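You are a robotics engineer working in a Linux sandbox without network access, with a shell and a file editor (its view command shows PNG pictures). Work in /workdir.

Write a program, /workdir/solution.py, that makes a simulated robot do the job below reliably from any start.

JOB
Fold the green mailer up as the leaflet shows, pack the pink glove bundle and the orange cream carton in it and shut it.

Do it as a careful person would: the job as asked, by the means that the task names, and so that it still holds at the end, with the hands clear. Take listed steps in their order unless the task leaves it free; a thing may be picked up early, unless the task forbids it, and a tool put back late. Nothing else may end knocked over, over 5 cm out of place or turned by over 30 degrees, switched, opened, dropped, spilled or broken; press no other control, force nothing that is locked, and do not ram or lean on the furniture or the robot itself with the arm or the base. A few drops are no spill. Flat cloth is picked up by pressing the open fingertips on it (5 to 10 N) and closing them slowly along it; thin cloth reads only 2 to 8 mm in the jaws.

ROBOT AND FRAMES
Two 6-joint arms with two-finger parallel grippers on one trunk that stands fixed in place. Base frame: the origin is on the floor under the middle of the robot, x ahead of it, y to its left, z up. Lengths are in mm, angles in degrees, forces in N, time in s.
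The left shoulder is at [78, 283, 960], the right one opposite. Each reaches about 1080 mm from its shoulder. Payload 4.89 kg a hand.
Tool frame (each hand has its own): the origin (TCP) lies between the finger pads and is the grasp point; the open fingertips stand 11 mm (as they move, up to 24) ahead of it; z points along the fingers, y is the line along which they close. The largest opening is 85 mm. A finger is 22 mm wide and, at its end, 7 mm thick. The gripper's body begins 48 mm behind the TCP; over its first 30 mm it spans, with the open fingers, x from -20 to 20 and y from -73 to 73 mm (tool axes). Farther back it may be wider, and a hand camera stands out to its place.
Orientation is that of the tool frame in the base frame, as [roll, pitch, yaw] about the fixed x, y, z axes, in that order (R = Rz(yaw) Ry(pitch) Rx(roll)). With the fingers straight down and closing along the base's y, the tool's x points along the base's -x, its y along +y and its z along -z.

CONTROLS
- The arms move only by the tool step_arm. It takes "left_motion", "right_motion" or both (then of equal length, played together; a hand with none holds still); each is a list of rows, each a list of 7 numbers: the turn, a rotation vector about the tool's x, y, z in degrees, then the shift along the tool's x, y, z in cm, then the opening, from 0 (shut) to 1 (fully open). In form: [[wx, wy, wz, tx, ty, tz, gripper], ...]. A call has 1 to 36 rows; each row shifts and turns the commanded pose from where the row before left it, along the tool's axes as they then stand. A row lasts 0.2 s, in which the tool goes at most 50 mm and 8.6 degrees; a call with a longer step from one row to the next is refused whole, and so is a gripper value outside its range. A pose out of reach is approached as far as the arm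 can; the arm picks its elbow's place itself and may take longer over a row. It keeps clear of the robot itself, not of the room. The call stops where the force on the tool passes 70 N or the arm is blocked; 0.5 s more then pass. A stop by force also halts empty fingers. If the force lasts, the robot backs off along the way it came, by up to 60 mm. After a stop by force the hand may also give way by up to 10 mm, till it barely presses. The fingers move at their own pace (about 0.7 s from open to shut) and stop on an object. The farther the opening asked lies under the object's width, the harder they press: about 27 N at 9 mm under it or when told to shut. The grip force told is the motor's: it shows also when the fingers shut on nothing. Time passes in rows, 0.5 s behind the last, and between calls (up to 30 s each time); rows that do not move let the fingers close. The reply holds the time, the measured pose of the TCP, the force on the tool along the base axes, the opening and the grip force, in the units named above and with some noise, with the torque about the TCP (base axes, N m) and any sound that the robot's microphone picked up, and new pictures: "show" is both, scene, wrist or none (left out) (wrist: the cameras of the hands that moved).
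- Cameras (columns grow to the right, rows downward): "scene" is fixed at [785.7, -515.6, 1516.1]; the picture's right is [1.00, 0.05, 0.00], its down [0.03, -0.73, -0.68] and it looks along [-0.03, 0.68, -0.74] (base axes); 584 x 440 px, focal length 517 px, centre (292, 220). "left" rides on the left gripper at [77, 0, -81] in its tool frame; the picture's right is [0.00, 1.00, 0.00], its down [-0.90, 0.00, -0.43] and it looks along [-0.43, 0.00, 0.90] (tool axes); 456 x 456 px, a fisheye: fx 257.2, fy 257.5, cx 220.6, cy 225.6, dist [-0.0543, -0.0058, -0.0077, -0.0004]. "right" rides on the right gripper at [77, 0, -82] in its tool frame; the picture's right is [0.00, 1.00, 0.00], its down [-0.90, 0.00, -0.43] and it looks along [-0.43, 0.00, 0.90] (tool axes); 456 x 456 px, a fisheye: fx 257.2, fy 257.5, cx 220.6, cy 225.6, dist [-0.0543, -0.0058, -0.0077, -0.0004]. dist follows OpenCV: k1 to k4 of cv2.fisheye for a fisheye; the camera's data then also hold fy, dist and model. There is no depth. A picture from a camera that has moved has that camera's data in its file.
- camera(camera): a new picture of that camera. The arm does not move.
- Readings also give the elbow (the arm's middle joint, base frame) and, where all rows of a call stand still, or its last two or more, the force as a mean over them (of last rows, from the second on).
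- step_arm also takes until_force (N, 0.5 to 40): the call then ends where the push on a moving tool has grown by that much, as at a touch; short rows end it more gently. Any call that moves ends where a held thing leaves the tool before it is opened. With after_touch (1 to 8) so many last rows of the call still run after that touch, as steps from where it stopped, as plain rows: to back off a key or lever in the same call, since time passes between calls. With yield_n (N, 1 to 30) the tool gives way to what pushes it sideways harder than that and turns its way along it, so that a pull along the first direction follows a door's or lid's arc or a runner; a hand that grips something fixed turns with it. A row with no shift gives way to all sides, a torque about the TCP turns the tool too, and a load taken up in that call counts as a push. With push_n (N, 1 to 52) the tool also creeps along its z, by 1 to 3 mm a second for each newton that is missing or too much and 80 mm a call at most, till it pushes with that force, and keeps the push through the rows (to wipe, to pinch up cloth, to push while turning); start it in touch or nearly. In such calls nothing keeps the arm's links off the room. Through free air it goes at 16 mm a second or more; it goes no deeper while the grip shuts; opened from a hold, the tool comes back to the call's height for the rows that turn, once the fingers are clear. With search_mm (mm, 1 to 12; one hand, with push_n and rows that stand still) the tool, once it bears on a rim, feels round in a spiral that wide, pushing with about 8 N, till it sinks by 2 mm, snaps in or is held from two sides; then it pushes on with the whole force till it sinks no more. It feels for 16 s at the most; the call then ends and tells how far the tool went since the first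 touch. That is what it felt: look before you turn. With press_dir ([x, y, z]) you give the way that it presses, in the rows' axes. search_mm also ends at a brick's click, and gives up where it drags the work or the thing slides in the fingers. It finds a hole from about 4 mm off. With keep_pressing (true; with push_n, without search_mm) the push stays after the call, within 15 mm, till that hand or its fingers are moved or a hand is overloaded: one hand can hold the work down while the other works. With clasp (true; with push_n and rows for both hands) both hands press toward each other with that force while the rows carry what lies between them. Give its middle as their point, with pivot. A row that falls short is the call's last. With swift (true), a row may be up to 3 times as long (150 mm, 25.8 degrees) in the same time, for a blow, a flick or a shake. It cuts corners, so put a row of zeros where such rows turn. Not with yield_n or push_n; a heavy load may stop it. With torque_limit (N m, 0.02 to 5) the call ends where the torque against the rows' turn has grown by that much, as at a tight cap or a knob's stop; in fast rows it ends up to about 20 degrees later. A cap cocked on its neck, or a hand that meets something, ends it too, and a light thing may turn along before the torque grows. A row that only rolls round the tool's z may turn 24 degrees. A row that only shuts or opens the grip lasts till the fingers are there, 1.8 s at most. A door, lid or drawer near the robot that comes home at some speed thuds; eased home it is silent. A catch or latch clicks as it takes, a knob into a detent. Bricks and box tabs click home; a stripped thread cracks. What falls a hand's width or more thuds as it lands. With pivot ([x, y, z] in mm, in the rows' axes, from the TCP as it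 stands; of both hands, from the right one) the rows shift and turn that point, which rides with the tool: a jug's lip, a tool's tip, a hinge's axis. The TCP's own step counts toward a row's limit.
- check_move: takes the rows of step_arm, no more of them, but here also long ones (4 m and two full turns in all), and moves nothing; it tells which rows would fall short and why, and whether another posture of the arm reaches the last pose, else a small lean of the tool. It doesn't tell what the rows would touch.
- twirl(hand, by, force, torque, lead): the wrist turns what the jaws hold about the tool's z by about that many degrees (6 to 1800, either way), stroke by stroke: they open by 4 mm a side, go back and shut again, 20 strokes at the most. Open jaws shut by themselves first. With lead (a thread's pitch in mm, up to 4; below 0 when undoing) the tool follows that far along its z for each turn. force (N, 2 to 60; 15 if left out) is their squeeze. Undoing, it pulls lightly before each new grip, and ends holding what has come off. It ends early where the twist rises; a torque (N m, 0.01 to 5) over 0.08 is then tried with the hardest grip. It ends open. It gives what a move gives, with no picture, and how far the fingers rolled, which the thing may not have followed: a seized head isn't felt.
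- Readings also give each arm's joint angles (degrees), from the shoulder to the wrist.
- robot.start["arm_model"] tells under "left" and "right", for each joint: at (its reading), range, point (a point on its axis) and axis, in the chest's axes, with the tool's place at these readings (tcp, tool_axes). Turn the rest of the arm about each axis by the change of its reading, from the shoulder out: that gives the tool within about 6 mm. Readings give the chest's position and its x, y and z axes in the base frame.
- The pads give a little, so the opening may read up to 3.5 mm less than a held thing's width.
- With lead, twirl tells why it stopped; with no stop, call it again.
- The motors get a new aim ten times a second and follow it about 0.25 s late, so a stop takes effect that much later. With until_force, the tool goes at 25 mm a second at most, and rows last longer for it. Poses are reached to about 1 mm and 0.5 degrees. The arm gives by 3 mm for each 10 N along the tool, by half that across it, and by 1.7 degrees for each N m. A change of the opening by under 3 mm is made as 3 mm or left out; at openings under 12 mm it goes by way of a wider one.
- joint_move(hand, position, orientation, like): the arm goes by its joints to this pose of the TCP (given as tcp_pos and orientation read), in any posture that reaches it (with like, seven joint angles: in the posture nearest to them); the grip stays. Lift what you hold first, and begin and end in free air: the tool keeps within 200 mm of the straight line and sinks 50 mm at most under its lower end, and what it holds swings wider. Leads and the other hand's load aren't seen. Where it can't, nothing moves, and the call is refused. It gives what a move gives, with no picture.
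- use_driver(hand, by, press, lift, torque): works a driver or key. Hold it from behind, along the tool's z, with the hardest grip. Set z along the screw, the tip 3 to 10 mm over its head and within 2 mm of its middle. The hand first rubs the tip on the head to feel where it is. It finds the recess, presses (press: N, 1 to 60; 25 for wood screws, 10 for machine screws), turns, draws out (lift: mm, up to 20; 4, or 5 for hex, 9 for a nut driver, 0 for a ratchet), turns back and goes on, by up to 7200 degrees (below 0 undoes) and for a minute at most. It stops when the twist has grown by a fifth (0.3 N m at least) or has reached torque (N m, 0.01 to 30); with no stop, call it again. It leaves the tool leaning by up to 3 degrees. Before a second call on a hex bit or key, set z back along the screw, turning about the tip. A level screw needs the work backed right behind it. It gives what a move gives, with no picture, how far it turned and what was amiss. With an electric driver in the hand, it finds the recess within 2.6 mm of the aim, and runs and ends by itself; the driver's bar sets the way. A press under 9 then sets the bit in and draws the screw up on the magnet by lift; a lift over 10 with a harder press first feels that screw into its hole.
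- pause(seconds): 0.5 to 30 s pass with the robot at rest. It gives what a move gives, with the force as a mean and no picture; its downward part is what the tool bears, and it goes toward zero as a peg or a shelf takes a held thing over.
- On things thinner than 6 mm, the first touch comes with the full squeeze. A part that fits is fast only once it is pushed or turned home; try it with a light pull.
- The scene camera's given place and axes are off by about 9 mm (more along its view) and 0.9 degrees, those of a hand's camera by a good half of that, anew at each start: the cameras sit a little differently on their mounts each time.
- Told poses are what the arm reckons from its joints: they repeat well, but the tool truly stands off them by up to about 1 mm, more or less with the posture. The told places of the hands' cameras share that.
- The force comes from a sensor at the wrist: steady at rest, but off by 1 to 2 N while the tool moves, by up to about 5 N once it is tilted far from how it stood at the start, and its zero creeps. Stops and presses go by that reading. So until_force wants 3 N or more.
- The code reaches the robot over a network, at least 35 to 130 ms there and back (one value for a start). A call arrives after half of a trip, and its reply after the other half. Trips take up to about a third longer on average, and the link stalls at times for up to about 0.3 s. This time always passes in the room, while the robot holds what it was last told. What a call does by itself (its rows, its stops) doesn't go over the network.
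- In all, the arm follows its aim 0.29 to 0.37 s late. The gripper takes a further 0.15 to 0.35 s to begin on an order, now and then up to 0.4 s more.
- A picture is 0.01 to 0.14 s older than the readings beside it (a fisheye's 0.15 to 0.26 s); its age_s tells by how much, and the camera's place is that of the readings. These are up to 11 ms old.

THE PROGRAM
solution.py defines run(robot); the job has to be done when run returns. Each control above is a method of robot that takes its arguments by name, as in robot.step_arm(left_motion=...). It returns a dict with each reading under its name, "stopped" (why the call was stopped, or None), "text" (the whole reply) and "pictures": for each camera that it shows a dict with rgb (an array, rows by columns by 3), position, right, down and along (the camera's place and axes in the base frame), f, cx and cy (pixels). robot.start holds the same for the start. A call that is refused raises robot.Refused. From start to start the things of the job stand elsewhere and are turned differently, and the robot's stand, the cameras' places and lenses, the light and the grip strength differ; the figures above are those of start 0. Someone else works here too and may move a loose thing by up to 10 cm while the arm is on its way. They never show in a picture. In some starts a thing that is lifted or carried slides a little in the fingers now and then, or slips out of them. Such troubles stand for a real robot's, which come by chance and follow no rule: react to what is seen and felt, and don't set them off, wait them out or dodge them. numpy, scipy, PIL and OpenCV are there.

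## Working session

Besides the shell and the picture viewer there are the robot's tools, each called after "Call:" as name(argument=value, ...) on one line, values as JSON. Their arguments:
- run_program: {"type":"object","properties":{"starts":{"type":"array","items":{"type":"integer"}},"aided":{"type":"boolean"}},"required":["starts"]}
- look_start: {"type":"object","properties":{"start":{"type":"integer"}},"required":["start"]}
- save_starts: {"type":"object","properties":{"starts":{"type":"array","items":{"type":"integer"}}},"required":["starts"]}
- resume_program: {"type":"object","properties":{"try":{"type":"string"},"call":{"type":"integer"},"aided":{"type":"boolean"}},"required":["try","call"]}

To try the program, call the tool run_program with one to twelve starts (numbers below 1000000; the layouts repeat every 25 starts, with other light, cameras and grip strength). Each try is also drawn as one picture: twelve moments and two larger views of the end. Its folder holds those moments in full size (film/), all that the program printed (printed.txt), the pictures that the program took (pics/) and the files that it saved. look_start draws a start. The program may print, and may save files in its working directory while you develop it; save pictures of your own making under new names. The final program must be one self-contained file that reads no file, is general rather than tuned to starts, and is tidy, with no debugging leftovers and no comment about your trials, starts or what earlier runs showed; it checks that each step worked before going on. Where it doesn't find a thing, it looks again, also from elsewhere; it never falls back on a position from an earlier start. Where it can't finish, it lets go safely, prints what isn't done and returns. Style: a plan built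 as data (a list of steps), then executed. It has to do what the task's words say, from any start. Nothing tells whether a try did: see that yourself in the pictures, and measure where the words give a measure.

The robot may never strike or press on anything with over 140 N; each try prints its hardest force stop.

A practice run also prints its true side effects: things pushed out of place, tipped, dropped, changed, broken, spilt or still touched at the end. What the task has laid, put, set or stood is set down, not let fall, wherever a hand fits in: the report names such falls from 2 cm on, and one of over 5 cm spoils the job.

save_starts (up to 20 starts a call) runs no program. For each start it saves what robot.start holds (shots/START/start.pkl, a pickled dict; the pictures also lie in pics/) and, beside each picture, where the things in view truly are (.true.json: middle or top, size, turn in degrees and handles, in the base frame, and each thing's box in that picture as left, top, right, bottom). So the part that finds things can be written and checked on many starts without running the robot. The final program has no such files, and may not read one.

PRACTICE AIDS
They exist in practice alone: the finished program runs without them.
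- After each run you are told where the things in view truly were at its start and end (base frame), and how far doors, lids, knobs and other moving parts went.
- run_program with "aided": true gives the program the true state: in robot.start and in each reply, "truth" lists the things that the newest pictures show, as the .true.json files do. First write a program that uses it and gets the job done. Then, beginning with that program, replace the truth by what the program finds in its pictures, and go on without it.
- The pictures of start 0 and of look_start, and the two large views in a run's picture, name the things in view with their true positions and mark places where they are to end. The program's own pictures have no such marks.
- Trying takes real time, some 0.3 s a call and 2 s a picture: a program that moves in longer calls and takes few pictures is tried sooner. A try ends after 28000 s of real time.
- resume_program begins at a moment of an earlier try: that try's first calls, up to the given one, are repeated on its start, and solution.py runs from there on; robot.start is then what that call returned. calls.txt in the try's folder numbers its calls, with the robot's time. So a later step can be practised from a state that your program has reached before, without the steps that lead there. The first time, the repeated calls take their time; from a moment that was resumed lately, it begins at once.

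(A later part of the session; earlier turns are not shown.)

```bash
cd /workdir
for r in 007_start14 008_start14 009_start14 010_start18 011_start19 013_start14; do echo == $r; grep -h -E "1[345][0-9]" runs/$r/log.txt | grep -iE "front|fw" | cut -c1-190 | head -9; done
```

```text
== 007_start14
== 008_start14
== 009_start14
== 010_start18
== 011_start19
[19] look  ([649.0, 97.0, 731.0], -42.0, 0) fw=133
== 013_start14
[52] propped l p[186.2 133.   22.8] e[0.2 0.6 0.5] F[ 1.1 -1.9  6.5] w0.0 oF[-2.5  0.3  1.8] TRUE 659,173,732 y-1 t0 fw=75
[57] back 30 l p[175.4 134.5  63.7] e[-0.2  0.4 -0.2] F[ 0.9 -2.4  2.9] w0.0 oF[-7.6 -2.5 24.9] TRUE 659,173,731 y-1 t0 fw=75
[59] back 92 l p[ 61.1 131.8 144.5] e[-0.  -0.  -0.5] F[ 1.7 -2.3  2.7] w0.0 oF[-6.8 -2.1 24.2] TRUE 659,173,731 y-1 t0 fw=75
[61] back 42 l p[162.2 133.6  88.3] e[ 0.3 -0.1 -0.2] F[ 0.8 -2.6  2.9] w0.0 oF[-7.4 -2.1 24.9] TRUE 659,173,731 y-1 t0 fw=75
[68] back 137 l p[-29.3 131.5 113.2] e[ 0.  -0.3  0.1] F[ 1.7 -2.3  3. ] w0.0 oF[-6.1  0.8 29.6] TRUE 659,173,732 y-1 t0 fw=75
```

```bash
cd /workdir; cut -c1-170 runs/009_start14/log.txt | tail -22; echo; cut -c1-170 runs/011_start19/log.txt | sed -n '10,24p'; grep -h "front r" runs/01[234]*/log.txt | cut -c1-200
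```

```text
[21] pad down | l F[-1.   1.2 23.9] | r p[-83.1 -30.3  17.3] e[ 0.2 -0.3  0.6] F[0.  0.2 0.7] w85.3
   stopped: 22 row 13 (right hand): the force on the tool changed 
r 59.861050459735466
[23] pre | l F[-0.9  1.4 23.9] | r p[-74.7 -30.1  16.6] e[-1.7 -0.1 -0.1] F[-6.1 -1.2  0.3] w85.3
[24] slide-3 | l F[-0.1  0.8 23.7] | r p[-74.5 -31.9  16.8] e[-1.6  1.1  0.1] F[-4.1  3.   0.4] w85.3
[25] slide-3 | l F[-0.1  0.9 23.1] | r p[-74.3 -34.7  16.8] e[-1.3  1.3  0.1] F[-4.4  3.1  0.4] w85.3
[26] slide3 | l F[-0.1  1.1 23.7] | r p[-74.2 -34.4  16.8] e[-1.3 -1.4  0.1] F[-5.2 -2.4  0.6] w85.3
[27] slide3 | l F[ 0.7  1.4 23.3] | r p[-74.  -31.7  16.8] e[-1.1 -1.7  0.1] F[-5.3 -3.7  0.1] w85.3
[30] pad down | l F[ 0.   0.9 24.1] | r p[-83.1 -30.2  16.5] e[ 0.2 -0.2 -0.1] F[-0.5 -0.5  0.2] w85.3
   stopped: 31 row 14 (right hand): the force on the tool changed 
r 59.42341480018217
[32] pre | l F[ 0.3  1.  24.2] | r p[-73.9 -30.   16. ] e[-1.4 -0.  -0.6] F[-7.9  0.9 -0.3] w85.3
[33] 3 | l F[ 0.3  1.4 24.3] | r p[-74.1 -29.8  18.4] e[-1.6  0.2 -1.3] F[-6.  -0.4 -0.4] w85.3
[34] look  ([695.0, 110.0, 732.0], -53.0, 0) fw=3
[35] 6 | l F[ 0.2  1.  24.1] | r p[-73.7 -29.9  21.1] e[-1.5  0.1 -1.6] F[-7.   0.5 -0.5] w85.3
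[36] look  ([696.0, 110.0, 732.0], -53.0, 1) fw=4
[37] 10 | l F[ 0.7  1.3 24.4] | r p[-73.6 -29.8  24.9] e[-2.   0.2 -1.7] F[-7.1  0.4 -0.2] w85.3
[38] look  ([696.0, 110.0, 733.0], -53.0, 2) bw=2 fw=4
[39] 20 | l F[ 1.5  1.  23.9] | r p[-72.2 -30.1  34.6] e[-3.2 -0.1 -1.7] F[-10.6  -0.1  -0.3] w85.7
[40] look  ([696.0, 110.0, 735.0], -53.0, 4) bw=4 fw=8 low=1 row=1
[41] 30 | l F[ 3.2  1.  23.9] | r p[-68.9 -30.6  43.8] e[-4.  -0.6 -1.5] F[-14.2  -1.    0.5] w85.7
[42] look  ([697.0, 111.0, 736.0], -53.0, 5) bw=5 fw=13 low=1 row=1

[18] in | l F[-0.8  0.2 23.5] | r p[-49.3 -30.   45.5] e[-0.4 -0.  -1.2] F[-0.7  0.3  2.7] w0.0
[19] look  ([649.0, 97.0, 731.0], -42.0, 0) fw=133
[21] look free ([649.0, 97.0, 731.0], -42.0, 0) fw=74
   stopped: 24 row 3 (left hand): the force on the tool changed by
[25] hold | l p[-1.1 70.1 16.8] e[0. 0. 0.] F[ 0.1 -0.4 18.7] w85.6 | r F[ 1.1 -0.9 -0.8]
[26] ear start | l F[-1.3  0.7 19.2] | r p[-139.8  -51.2   75.2] e[-53.9  73.5  36.9] F[ 0.3 -0.2 -0.7] w0.0
[28] ear90 | l F[-1.2  0.9 19. ] | r p[-136.5  -42.5   86. ] e[-114.9   62.2   29.8] F[ 1. -1. -1.] w0.0
[29] look  ([652.0, 97.0, 731.0], -43.0, 0) fw=59 lfe=-2
[31] look free ([652.0, 97.0, 731.0], -43.0, 0) fw=59 lfe=-2
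[33] ear130 | l F[-1.2  0.4 18.9] | r p[-152.   -35.3   64.9] e[-129.4   41.9    9. ] F[ 1.1 -0.8 -0.8] w0.0
[34] look  ([652.0, 97.0, 731.0], -43.0, 0) fw=59 lfe=-2
[36] look free ([652.0, 97.0, 731.0], -43.0, 0) fw=59 lfe=-2
[38] ear150 | l F[-1.3  0.5 19. ] | r p[-158.8  -40.1   51.5] e[-127.5   24.1   -2. ] F[ 1.9 -0.3 -0.3] w0.0
[39] look  ([652.0, 97.0, 731.0], -43.0, 0) fw=59 lfe=-2
[41] look free ([653.0, 97.0, 731.0], -43.0, 0) fw=59 lfe=-2
[32] front r p[-40.  -35.3  55.1] e[ 0.3 -0.2 -0.1] F[-5.6  2.1  1.8] w0.0 oF[-2.2  0.8 30.4] 
```

View /workdir/tmp/leaf.png

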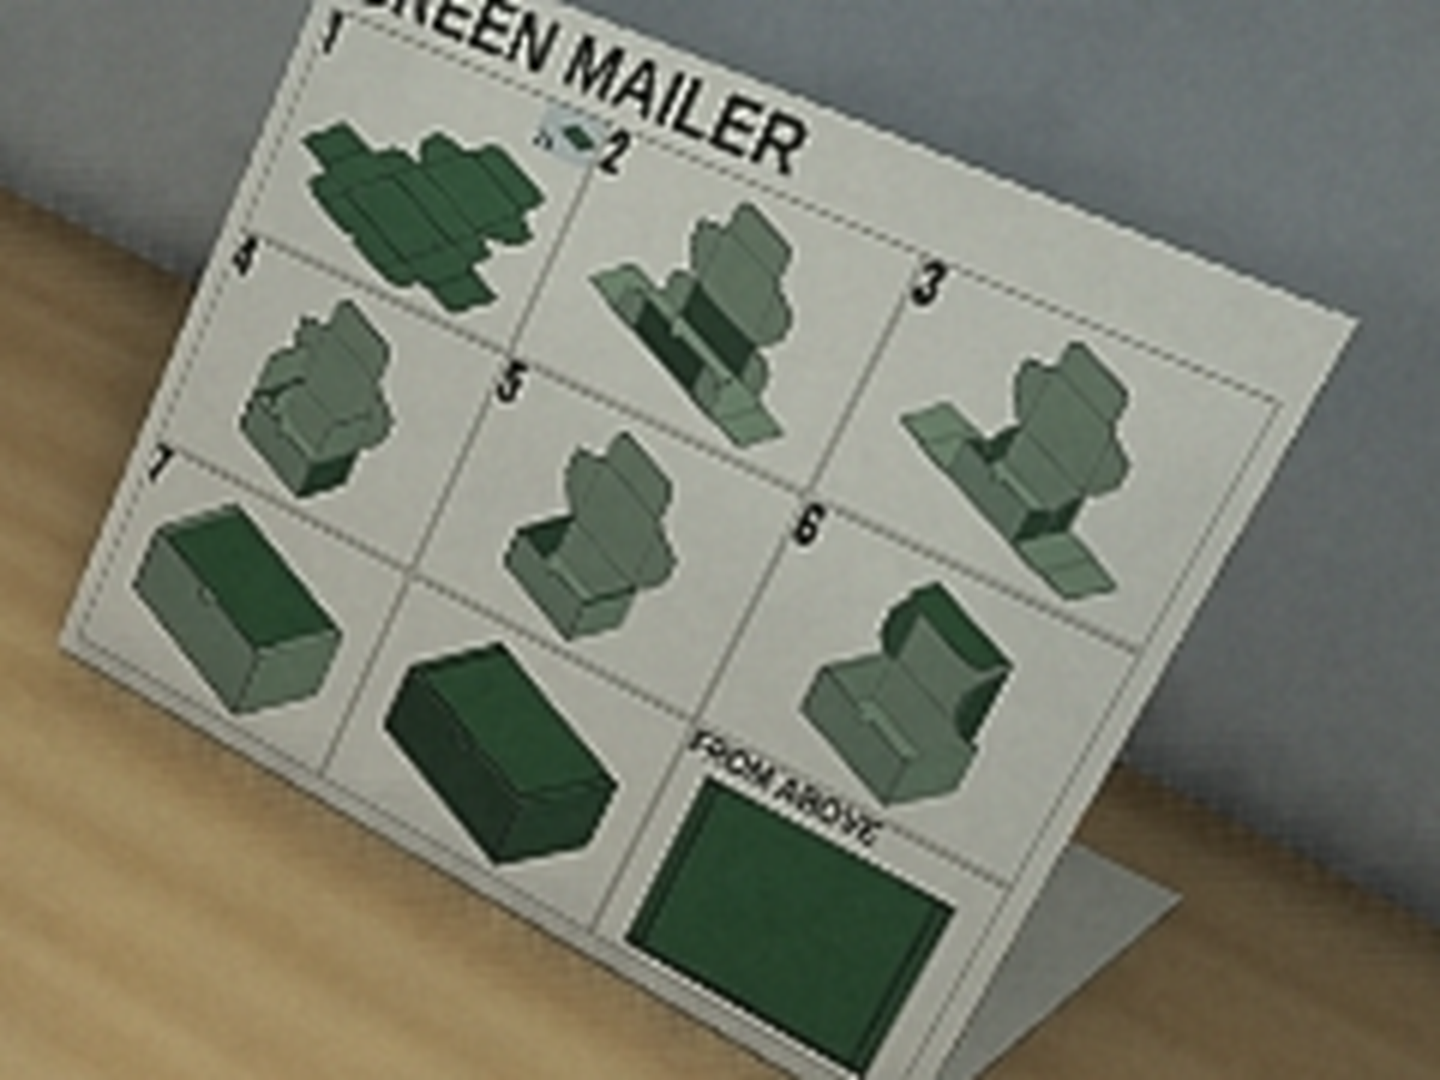

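```bash
cd /workdir; ls; wc -l src/*.py dev/*.py; cat src/10_geometry.py src/20_model.py
```

```text
__pycache__
bak
dev
pics
runs
shots
solution.py
src
start0
tmp
    94 src/10_geometry.py
    77 src/20_model.py
   207 src/30_vision.py
   166 src/40_motion.py
   124 src/50_bench.py
   231 src/60_steps.py
    51 dev/aid.py
    18 dev/cam.py
   899 dev/core.py
    11 dev/e1.py
    28 dev/e2.py
    40 dev/e3.py
    26 dev/e4.py
    30 dev/e5.py
    36 dev/e6.py
    30 dev/fits.py
    21 dev/handmodel.py
    94 dev/lib0.py
    15 dev/mont.py
   161 dev/sim.py
     4 dev/snap.py
    22 dev/vis.py
     3 dev/x1.py
    19 dev/x2.py
    67 dev/x2_roll.py
  2474 total
"""Fold a roll-end mailer from its flat blank, pack the two goods in it and shut it.

Lengths are in mm, angles in degrees and poses are 4 x 4 matrices. The mailer's frame lies on the
table under the middle of its floor, with x toward the lid, y to the left and z up.
"""
import re

import cv2
import numpy as np
from scipy.optimize import least_squares
from scipy.spatial.transform import Rotation

X, Y, Z = np.eye(3)
SIDE = {"left": 1, "right": -1}
OTHER = {"left": "right", "right": "left"}


class Failed(Exception):
    """A step did not come out as it should."""


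# ---------------------------------------------------------------- geometry

def unit(vector):
    vector = np.asarray(vector, float)
    return vector / (np.linalg.norm(vector, axis=-1, keepdims=True) + 1e-12)


def cos(angle):
    return np.cos(np.radians(angle))


def sin(angle):
    return np.sin(np.radians(angle))


def bearing(vector):
    return np.degrees(np.arctan2(vector[1], vector[0]))


def heading(angle):
    return np.array([cos(angle), sin(angle), 0.0])


def wrapped(angle, period=360):
    return (angle + period / 2) % period - period / 2


def frame(axes, origin):
    pose = np.eye(4)
    pose[:3, :3], pose[:3, 3] = axes, origin
    return pose


def shift(vector):
    return frame(np.eye(3), vector)


def spin(axis, angle):
    return cv2.Rodrigues(np.radians(angle) * np.asarray(axis, float))[0]


def turn(axis, angle, about=(0, 0, 0)):
    axes = spin(axis, angle)
    return frame(axes, about - axes @ np.asarray(about, float))


def inverse(pose):
    return frame(pose[:3, :3].T, -pose[:3, :3].T @ pose[:3, 3])


def moved(pose, points):
    return np.asarray(points, float) @ pose[:3, :3].T + pose[:3, 3]


def twist(a, b):
    """The rotation vector from pose a to pose b, in a's axes."""
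    return Rotation.from_matrix(a[:3, :3].T @ b[:3, :3]).as_rotvec(degrees=True)


def blend(a, b, share):
    return frame(a[:3, :3] @ spin(twist(a, b), share), a[:3, 3] + share * (b[:3, 3] - a[:3, 3]))


def gap(a, b):
    """The distance and the angle between two poses."""
    return np.linalg.norm(a[:3, 3] - b[:3, 3]), np.linalg.norm(twist(a, b))


def steps(start, end, size):
    """Even steps of at most that size, without the start and with the end."""
    return np.linspace(start, end, 1 + max(1, int(np.ceil(abs(end - start) / size))))[1:]


# ---------------------------------------------------------------- the mailer's shape

CARD = 2.7          # thickness of the board; creases turn about its middle
HALF_DEPTH = 56.5   # from the middle of the floor to the creases of the front and the back wall
HALF_WIDTH = 88.3   # and to the creases of the side walls
WALL = 63.0         # height of the walls


class Panel:
    """A stiff piece of the blank as it lies flat: its outline and the crease it hangs on."""

    def __init__(self, outline, parent=None, crease=(0, 0), outward=X):
        self.parent = parent
        self.crease = np.array([*crease, CARD / 2])
        self.outward = outward
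        self.axis = np.cross(outward, Z)
        corners = np.array(outline, float)
        if cv2.contourArea(corners.astype(np.float32), oriented=True) < 0:
            corners = corners[::-1]
        rim, marks, normals = [], [], []
        for a, b in zip(corners, np.roll(corners, -1, axis=0)):
            count = int(np.ceil(np.linalg.norm(b - a) / 5))
            rim += [a + (b - a) * i / count for i in range(0, count, 3)]
            marks += [a + (b - a) * (i + 0.5) / count for i in range(count)]
            normals += [unit([b[1] - a[1], a[0] - b[0]])] * count
        self.rim, self.marks, self.normals = (np.pad(v, ((0, 0), (0, 1))) for v in (rim, marks, normals))


def blank_panels():
    """All panels by name, each after its parent."""
    def both_y(half):
        return half + [(x, -y) for x, y in reversed(half)]

    def both_x(half):
        return half + [(-x, y) for x, y in reversed(half)]

    d, w, rim = HALF_DEPTH, HALF_WIDTH, HALF_DEPTH + WALL
    flap = [(229.1, 72.5), (265.3, 72.3), (273.5, 70.1), (280.5, 65), (285, 57.5), (285.8, 48.8)]
    ear = [(60, 85), (117.4, 85), (115.6, 112), (101.4, 137), (63, 137), (60, 133)]
    wing = [(121.5, 77), (126.7, 92.9), (134.2, 104.1), (146.7, 116.2), (168.4, 130.8), (203.9, 130.7), (222.9, 77)]
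    panels = {
        "floor": Panel(both_y([(-d, w), (d, w)])),
        "front wall": Panel(both_y([(9 - rim, 3), (-rim, 9), (-rim, 85), (-d, 85)]), "floor", (-d, 0), -X),
        "back wall": Panel(both_y([(d, 85), (rim, 85)]), "floor", (d, 0), X),
        "lid": Panel(both_y([(rim, 77), (229.1, 77)]), "back wall", (rim, 0), X),
        "tuck flap": Panel(both_y(flap), "lid", (229.1, 0), X),
    }
    for side, s in SIDE.items():
        for name, parent, crease, outline in (
                ("front ear", "front wall", (-d, 85), [(-x, y) for x, y in ear]),
                ("back ear", "back wall", (d, 85), ear),
                ("lid wing", "lid", (rim, 77), wing),
                ("outer wall", "floor", (0, w), both_x([(57.9, w), (57.9, 151.4)])),
                ("wall top", f"{side} outer wall", (0, 151.4), both_x([(54, 151.4), (53.8, 158.1)])),
                ("inner wall", f"{side} wall top", (0, 158.1), both_x([(53.8, 158.1), (50.8, 218.6)]))):
            panels[f"{side} {name}"] = Panel(np.multiply(outline, (1, s)), parent, np.multiply(crease, (1, s)), s * Y)
    return panels


PANELS = blank_panels()


def mailer_frame(state):
    return frame(spin(Z, state["yaw"]), (state["x"], state["y"], state["z"]))


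def panel_frames(state):
    """For each panel, the pose that takes it from the flat blank to its place in the room."""
    frames = {}
    for name, panel in PANELS.items():
        if panel.parent is None:
            frames[name] = mailer_frame(state)
        else:
            frames[name] = frames[panel.parent] @ turn(panel.axis, state[name], panel.crease)
    return frames
```

```bash
cd /workdir; cat src/30_vision.py src/40_motion.py
```

```text
# ---------------------------------------------------------------- seeing

MOUNT = ("right", "down", "along", "pitch", "pan", "roll")  # the ways a camera can be off its told place


def mount_spread(camera):
    spread = (6, 6, 12, 0.8, 0.8, 0.8) if camera == "scene" else (4, 4, 7, 0.5, 0.5, 0.5)
    return {f"{camera} {way}": size for way, size in zip(MOUNT, spread)}


class View:
    """One picture with its camera. A state holds the mailer's pose and folds and the cameras' errors."""

    def __init__(self, camera, picture):
        self.camera = camera
        self.rgb = np.asarray(picture["rgb"], np.float32)
        self.told = frame(np.transpose([picture[k] for k in MOUNT[:3]]), picture["position"])
        self.focal = np.array([picture["f"], picture.get("fy", picture["f"])])
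        self.centre = np.array([picture["cx"], picture["cy"]]) - 0.5
        self.fisheye = picture.get("dist")
        red, green, blue = np.moveaxis(cv2.GaussianBlur(self.rgb, (0, 0), 0.8), 2, 0)
        self.greenness = np.minimum(green - red, 1.3 * (green - blue)) / (green + 15) - 0.12
        self.green = self.greenness > 0
        self.table = (red > green) & (green > blue) & (red - blue > 0.2 * red + 8) & (red > 60)
        self.evidence = self.green.astype(np.float32) - np.where(self.table, 1, 0.2) * ~self.green

    def pose(self, state):
        error = [state[f"{self.camera} {way}"] for way in MOUNT]
        return self.told @ frame(spin(error[3:], 1), error[:3])

    def lens(self, angle):
        """How far from the centre, in focal lengths, a ray at this angle (radians) is drawn."""
        if self.fisheye is None:
            return np.tan(np.minimum(angle, 1.3))
        angle = np.minimum(angle, 1.4)
        return angle * np.polyval([*self.fisheye[::-1], 1], angle ** 2)

    def project(self, state, points):
        seen = moved(inverse(self.pose(state)), points)
        angle = np.arctan2(np.hypot(seen[..., 0], seen[..., 1]), seen[..., 2])
        return self.centre + self.focal * unit(seen[..., :2]) * self.lens(angle)[..., None]

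    def on_level(self, state, pixels, height):
        """Where the rays through these pixels meet a level plane."""
        offset = (np.asarray(pixels, float) - self.centre) / self.focal
        angles = np.linspace(0, 1.3, 400)
        angle = np.interp(np.linalg.norm(offset, axis=-1, keepdims=True), self.lens(angles), angles)
        pose = self.pose(state)
        rays = np.concatenate([unit(offset) * np.sin(angle), np.cos(angle)], axis=-1) @ pose[:3, :3].T
        return pose[:3, 3] + rays * (height - pose[2, 3]) / np.minimum(rays[..., 2:], -0.05)

    def sample(self, image, pixels):
        pixels = np.asarray(pixels, np.float32)
        return cv2.remap(image.astype(np.float32), pixels[..., 0], pixels[..., 1], cv2.INTER_LINEAR)

    def silhouette(self, state):
        mask = np.zeros(self.green.shape, np.uint8)
        rims = [moved(pose, PANELS[name].rim + Z * CARD / 2) for name, pose in panel_frames(state).items()]
        pixels = np.round(16 * self.project(state, np.vstack(rims))).astype(np.int32)
        for rim in np.split(pixels, np.cumsum([len(rim) for rim in rims])[:-1]):
            cv2.fillPoly(mask, [rim], 1, shift=4)
        return mask

    def support(self, state):
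        """Green pixels inside the model's silhouette, less those that are surely not the mailer."""
        return float(self.evidence[self.silhouette(state) > 0].sum())

    def borders(self, inside, pixels, normals, reach):
        """Along each normal, the nearest place where the signed map `inside` ends.

        Gives whether there is one, how far out it lies, and whether bare table lies beyond it.
        """
        along = np.arange(-reach - 4, reach + 4.1, 0.5)
        lines = pixels[:, None] + along[:, None] * normals[:, None]
        within = self.sample(inside, lines) > 0
        ends = within[:, 8:-8] & ~within[:, 9:-7] & within[:, 4:-12] & ~within[:, 13:-3]
        index = 8 + np.argmin(np.where(ends, abs(along[8:-8]), np.inf), axis=1)
        rows = np.arange(len(pixels))
        colours = self.sample(self.rgb, lines)[rows[:, None], index[:, None] + np.arange(-5, 7)]
        inner, outer = colours[:, :2].mean(axis=1), colours[:, -2:].mean(axis=1)
        contrast = inner - outer
        share = np.einsum("nkc,nc->nk", colours - outer[:, None], contrast) / (1 + (contrast ** 2).sum(axis=1))[:, None]
        offset = along[index] - 1.75 + 0.5 * share[:, 2:-2].sum(axis=1)
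        found = ends.any(axis=1) & (abs(offset - along[index]) < 2)
        return found, offset, self.sample(self.table, lines)[rows, index + 6] > 0.5

    def outline(self, state, reach):
        """Pair points on the model's silhouette with the border of the green nearest to them."""
        parts, eye = [], self.pose(state)[:3, 3]
        for number, (name, pose) in enumerate(panel_frames(state).items()):
            upper = (eye - pose[:3, 3]) @ pose[:3, 2] > CARD / 2    # only the faces are green, not the cut edges
            marks, outward = PANELS[name].marks + upper * CARD * Z, PANELS[name].normals
            pixels, ahead, out = self.project(state, moved(pose, [marks, marks + np.cross(Z, outward), marks + outward]))
            normals = unit((ahead - pixels)[:, ::-1] * (1, -1))
            normals *= np.sign(np.sum(normals * (out - pixels), axis=1))[:, None]
            parts.append((np.full(len(marks), number), marks, pixels, normals))
        numbers, marks, pixels, normals = (np.concatenate(part) for part in zip(*parts))
        beyond = pixels[:, None] + np.array([2.5, 4, 5.5])[:, None] * normals[:, None]
        free = self.sample(self.silhouette(state), beyond).max(axis=1) < 0.3
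        found, offset, on_table = self.borders(self.greenness, pixels, normals, reach)
        use = free & found & (on_table | (offset > -1.5))  # green that ends early may only be hidden by a hand
        return numbers[use], marks[use], (pixels + offset[:, None] * normals)[use], normals[use]

    def misfit(self, state):
        """The share of the silhouette's area that the picture clearly contradicts."""
        mask = self.silhouette(state)
        _, blobs = cv2.connectedComponents(self.green.astype(np.uint8))
        own = self.green & np.isin(blobs, np.unique(blobs[mask > 0]))
        distance = cv2.distanceTransform(1 - mask, cv2.DIST_L2, 3)
        spilt = own & (distance > 2) & (distance < 25)
        bare = self.table & (cv2.erode(mask, np.ones((5, 5), np.uint8)) > 0)
        return (spilt.sum() + bare.sum() + 1) / ((own & (mask > 0)).sum() + 1)


def refined(views, state, spread, reaches=(8, 5, 3, 2)):
    """Fit the entries of the state that `spread` names (with how far off each may be) to the outlines."""
    names = list(spread)
    start, sizes = np.array([state[n] for n in names], float), np.array([spread[n] for n in names], float)

    def state_at(change):
        return {**state, **dict(zip(names, start + change * sizes))}

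    def residuals(change, pairs, scale):
        trial = state_at(change)
        frames = np.array(list(panel_frames(trial).values()))
        parts = [change]
        for view, (numbers, marks, pixels, normals) in zip(views, pairs):
            points = np.einsum("nij,nj->ni", frames[numbers, :3, :3], marks) + frames[numbers, :3, 3]
            miss = np.sum((view.project(trial, points) - pixels) * normals, axis=1)
            parts.append(np.sign(miss) * scale * np.sqrt(np.log1p((miss / scale) ** 2)))
        return np.concatenate(parts)

    change = np.zeros(len(names))
    for reach in reaches:
        pairs = [view.outline(state_at(change), reach) for view in views]
        change = least_squares(residuals, change, args=(pairs, reach / 3), diff_step=None, max_nfev=6).x
    return state_at(change)


def climbed(views, state, strides):
    """Coarse search: step the named entries while the silhouettes fit better, then halve the strides."""
    def score(trial):
        return sum(view.support(trial) for view in views)

    best = score(state)
    for scale in (1, 0.5, 0.25):
        better = True
        while better:
            better = False
            for name, stride in strides.items():
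                for sign in (1, -1):
                    trial = {**state, name: state[name] + sign * scale * stride}
                    if (value := score(trial)) > best + 2:
                        state, best, better = trial, value, True
                        break
    return state


def searched(view, state):
    """Find the mailer, folded as the state says, anywhere in one picture."""
    count, _, stats, middles = cv2.connectedComponentsWithStats(view.green.astype(np.uint8))
    if count < 2 or stats[1:, cv2.CC_STAT_AREA].max() < 800:
        raise Failed("the mailer is not in sight")
    middle = view.on_level(state, middles[1 + stats[1:, cv2.CC_STAT_AREA].argmax()], state["z"])
    trials = []
    for yaw in range(-180, 180, 15):
        trial = {**state, "x": middle[0], "y": middle[1], "yaw": yaw}
        drawn = view.on_level(state, np.argwhere(view.silhouette(trial)).mean(axis=0)[::-1], state["z"])
        trial["x"], trial["y"], _ = 2 * middle - drawn
        trials.append(trial)
    trials.sort(key=view.support)
    return max((climbed([view], trial, {"x": 12, "y": 12, "yaw": 6}) for trial in trials[-3:]), key=view.support)


def table_edge(views, state):
    """A frame on the table's edge nearest to the robot, with x into the table."""
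    cell, middle = 3, np.array([state["x"], state["y"], state["z"]])
    span = np.arange(-390, 391, cell)
    grid = np.stack([*np.meshgrid(span, span), np.zeros((len(span),) * 2)], axis=-1)
    votes = 0
    for view in views:
        warmth = cv2.GaussianBlur(view.rgb[..., 0] - view.rgb[..., 2], (0, 0), 1)
        top = view.table & (warmth > 0.62 * np.percentile(warmth[view.table], 70))
        votes = votes + view.sample(top, view.project(state, middle + grid))
    top = cv2.morphologyEx((votes > 1.5).astype(np.uint8), cv2.MORPH_OPEN, np.ones((3, 3), np.uint8))
    points = grid[(top > 0) & (np.linalg.norm(grid, axis=-1) < span[-1])]
    best = (0,)
    for angle in bearing(middle) + np.arange(-75, 76):
        profile = np.histogram(points @ heading(angle), span)[0]
        rise = np.convolve(profile, [1] * 5 + [-3] * 5, "same")[:len(span) // 2 + 10]
        best = max(best, (rise.max(), angle, span[rise.argmax()]))
    if best[0] < 250:
        raise Failed("the table's edge is not in sight")
    return frame(spin(Z, best[1]), middle + best[2] * heading(best[1]))


def tray_points(view, state):
    """Points round the blue tray."""
    red, green, blue = np.moveaxis(cv2.GaussianBlur(view.rgb, (0, 0), 1), 2, 0)
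    count, blobs = cv2.connectedComponents(((blue > 1.5 * red + 5) & (blue > 1.2 * green)).astype(np.uint8))
    beside = cv2.dilate(view.table.astype(np.uint8), np.ones((7, 7), np.uint8)) > 0
    if count < 2:
        raise Failed("the tray is not in sight")
    number = 1 + np.bincount(blobs[beside], minlength=count)[1:].argmax()
    return view.on_level(state, np.argwhere(blobs == number)[::10, ::-1], state["z"] + 5)


# ---------------------------------------------------------------- moving

WIDE = 85.0                 # the largest opening
FINGER = (11.0, 7.5)        # half the width and the thickness of a finger


def tip_length(opening):
    """How far the fingertips stand ahead of the TCP; they swing on links."""
    return np.sqrt(57.5 ** 2 - (opening / 2 - 5.5) ** 2) - 33.0


def pointing(azimuth, lean, roll=0):
    """Tool axes with the fingers `lean` off straight down toward `azimuth`; at roll 0 the camera is on top."""
    return spin(Z, azimuth) @ spin(Y, -lean) @ np.diag([1.0, -1, -1]) @ spin(Z, roll)


def tips_at(point, axes, opening=0):
    """The tool pose that has the middle of the fingertips at this point."""
    return frame(axes, point - tip_length(opening) * axes[:, 2])


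def tips_on(point, normal, axes, opening=0):
    """The tool pose in which the fingertips just touch a plane, over this point of it."""
    bulk = abs(normal @ axes[:, :2]) @ (FINGER[0], FINGER[1] + opening / 2)
    return tips_at(point + bulk * normal, axes, opening)


def backed(pose, distance):
    return pose @ shift(-distance * Z)


def raised(pose, height):
    return shift(height * Z) @ pose


def subdivided(paths, pace, swing):
    """Fill in equally long lists of poses, so that no step is longer than `pace` or turns more than `swing`."""
    filled = [[path[0]] for path in paths]
    for i in range(1, len(paths[0])):
        size = max(max(np.divide(gap(path[i - 1], path[i]), (pace, swing))) for path in paths)
        for path, fine in zip(paths, filled):
            fine += [blend(path[i - 1], path[i], share) for share in steps(0, 1, 1 / max(size - 1e-6, 1))]
    return filled


class Arm:
    """The kinematics of one arm, to tell beforehand whether it can follow a path."""

    def __init__(self, start, hand):
        model = start["arm_model"][hand]
        self.real = np.linalg.norm(model["axis"], axis=1) > 0.5
        self.rest, self.points, self.limits = (np.array(model[k])[self.real] for k in ("at", "point", "range"))
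        self.axes = unit(model["axis"])[self.real]
        self.chest = frame(np.transpose(start["chest axes"]), start["chest position"])
        self.tool = frame(np.transpose(model["tool_axes"]), model["tcp"])
        self.base = moved(self.chest, self.points[0])

    def forward(self, joints):
        """The tool's pose, and each joint's point and axis."""
        pose, points, axes = self.chest, [], []
        for point, axis, angle in zip(self.points, self.axes, joints - self.rest):
            points.append(moved(pose, point))
            axes.append(pose[:3, :3] @ axis)
            pose = pose @ turn(axis, angle, point)
        return pose @ self.tool, np.array(points), np.array(axes)

    def follow(self, joints, path, margin=4):
        """The joint angles at the end of the path, or None if it leaves the arm's range."""
        for goal in subdivided([path], 60, 15)[0]:
            for _ in range(12):
                pose, points, axes = self.forward(joints)
                error = np.r_[goal[:3, 3] - pose[:3, 3], 200 * pose[:3, :3] @ np.radians(twist(pose, goal))]
                if np.linalg.norm(error) < 1:
                    break
                slopes = np.c_[np.cross(axes, pose[:3, 3] - points), 200 * axes]
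                change = np.degrees(np.linalg.solve(slopes @ slopes.T + 25 * np.eye(len(joints)), slopes @ error))
                joints = joints + change / max(1, abs(change).max() / 10)
            else:
                return None
            if (joints < self.limits[:, 0] + margin).any() or (joints > self.limits[:, 1] - margin).any():
                return None
        return joints


class Hands:
    """Both hands, moved through poses in the base frame."""

    def __init__(self, robot):
        self.robot, self.reply = robot, robot.start
        self.arms = {hand: Arm(robot.start, hand) for hand in SIDE}
        self.aim = {hand: self.pose(hand) for hand in SIDE}
        self.opening = dict.fromkeys(SIDE, WIDE)
        self.heard = ""

    def pose(self, hand):
        axes = Rotation.from_euler("xyz", self.reply[f"{hand}_orientation"], degrees=True).as_matrix()
        return frame(axes, self.reply[f"{hand}_tcp_pos"])

    def force(self, hand):
        return np.array(self.reply[f"{hand}_ft_force"])

    def width(self, hand):
        return self.reply[f"{hand}_grip_width"]

    def can(self, hand, path):
        arm = self.arms[hand]
        return arm.follow(np.array(self.reply[f"{hand}_joint angles"])[arm.real], [self.aim[hand], *path]) is not None

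    def move(self, paths, openings=None, pace=45, swing=8.4, rest=0, laden=False, **options):
        """Play the hands' paths together. Tells whether a touch that was asked for ended them."""
        self.opening.update(openings or {})
        count = max(len(path) for path in paths.values())
        whole = [[self.aim[hand], *path] for hand, path in paths.items()]
        fine = subdivided([path + path[-1:] * (1 + count + rest - len(path)) for path in whole], pace, swing)
        while len(fine[0]) > 1:
            pieces = {hand: path[:37] for hand, path in zip(paths, fine)}
            rows = {f"{hand}_motion": [
                np.r_[twist(a, b), (inverse(a) @ b)[:3, 3] / 10, self.opening[hand] / WIDE].round(6).tolist()
                for a, b in zip(piece, piece[1:])] for hand, piece in pieces.items()}
            self.reply = self.robot.step_arm(**rows, **options)
            self.heard += self.reply["text"]
            stopped = self.reply["stopped"]
            misses = [max(gap(piece[-1], self.pose(hand))) for hand, piece in pieces.items()]
            astray = "push_n" not in options and max(misses) > 15
            for hand, piece in pieces.items():
                self.aim[hand] = self.pose(hand) if stopped or astray or "push_n" in options else piece[-1]
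            if stopped and "left the tool" in stopped and not laden:
                row = int(re.search(r"\d+|$", stopped).group() or 1)
                fine = subdivided([[self.aim[hand], *path[row:]] for hand, path in zip(paths, fine)], pace, swing)
            elif stopped and "until_force" in options:
                return True
            elif stopped or astray:
                raise Failed(stopped or "a hand fell short of its aim")
            else:
                fine = [path[36:] for path in fine]
        return False

    def go(self, hand, path, opening=None, **options):
        return self.move({hand: path}, None if opening is None else {hand: opening}, **options)

    def grip(self, hand, opening):
        if opening != self.opening[hand]:
            self.go(hand, [], opening, rest=3)

    def press(self, hand, force, path=(), **options):
        """Push straight down with this force."""
        self.go(hand, list(path), push_n=force, press_dir=(-self.aim[hand][2, :3]).tolist(), **options)

    def route(self, hand, goal, height=0):
        """A path through free air, no lower than `height`, on which the wrist turns the way that it can."""
        start = self.aim[hand]
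        up, over = (raised(pose, max(0, height - pose[2, 3])) for pose in (start, goal))
        middle = (up[:3, 3] + over[:3, 3]) / 2
        unwound = frame(pointing(bearing(self.arms[hand].base - middle), 0), middle)
        for path in ([up, over, goal], [up, unwound, over, goal]):
            if self.can(hand, path):
                return path
        return None

    def travel(self, hand, goal, height=0, opening=None):
        path = self.route(hand, goal, height)
        if path is None:
            raise Failed(f"the {hand} hand cannot reach its next place")
        self.go(hand, path, opening)
```

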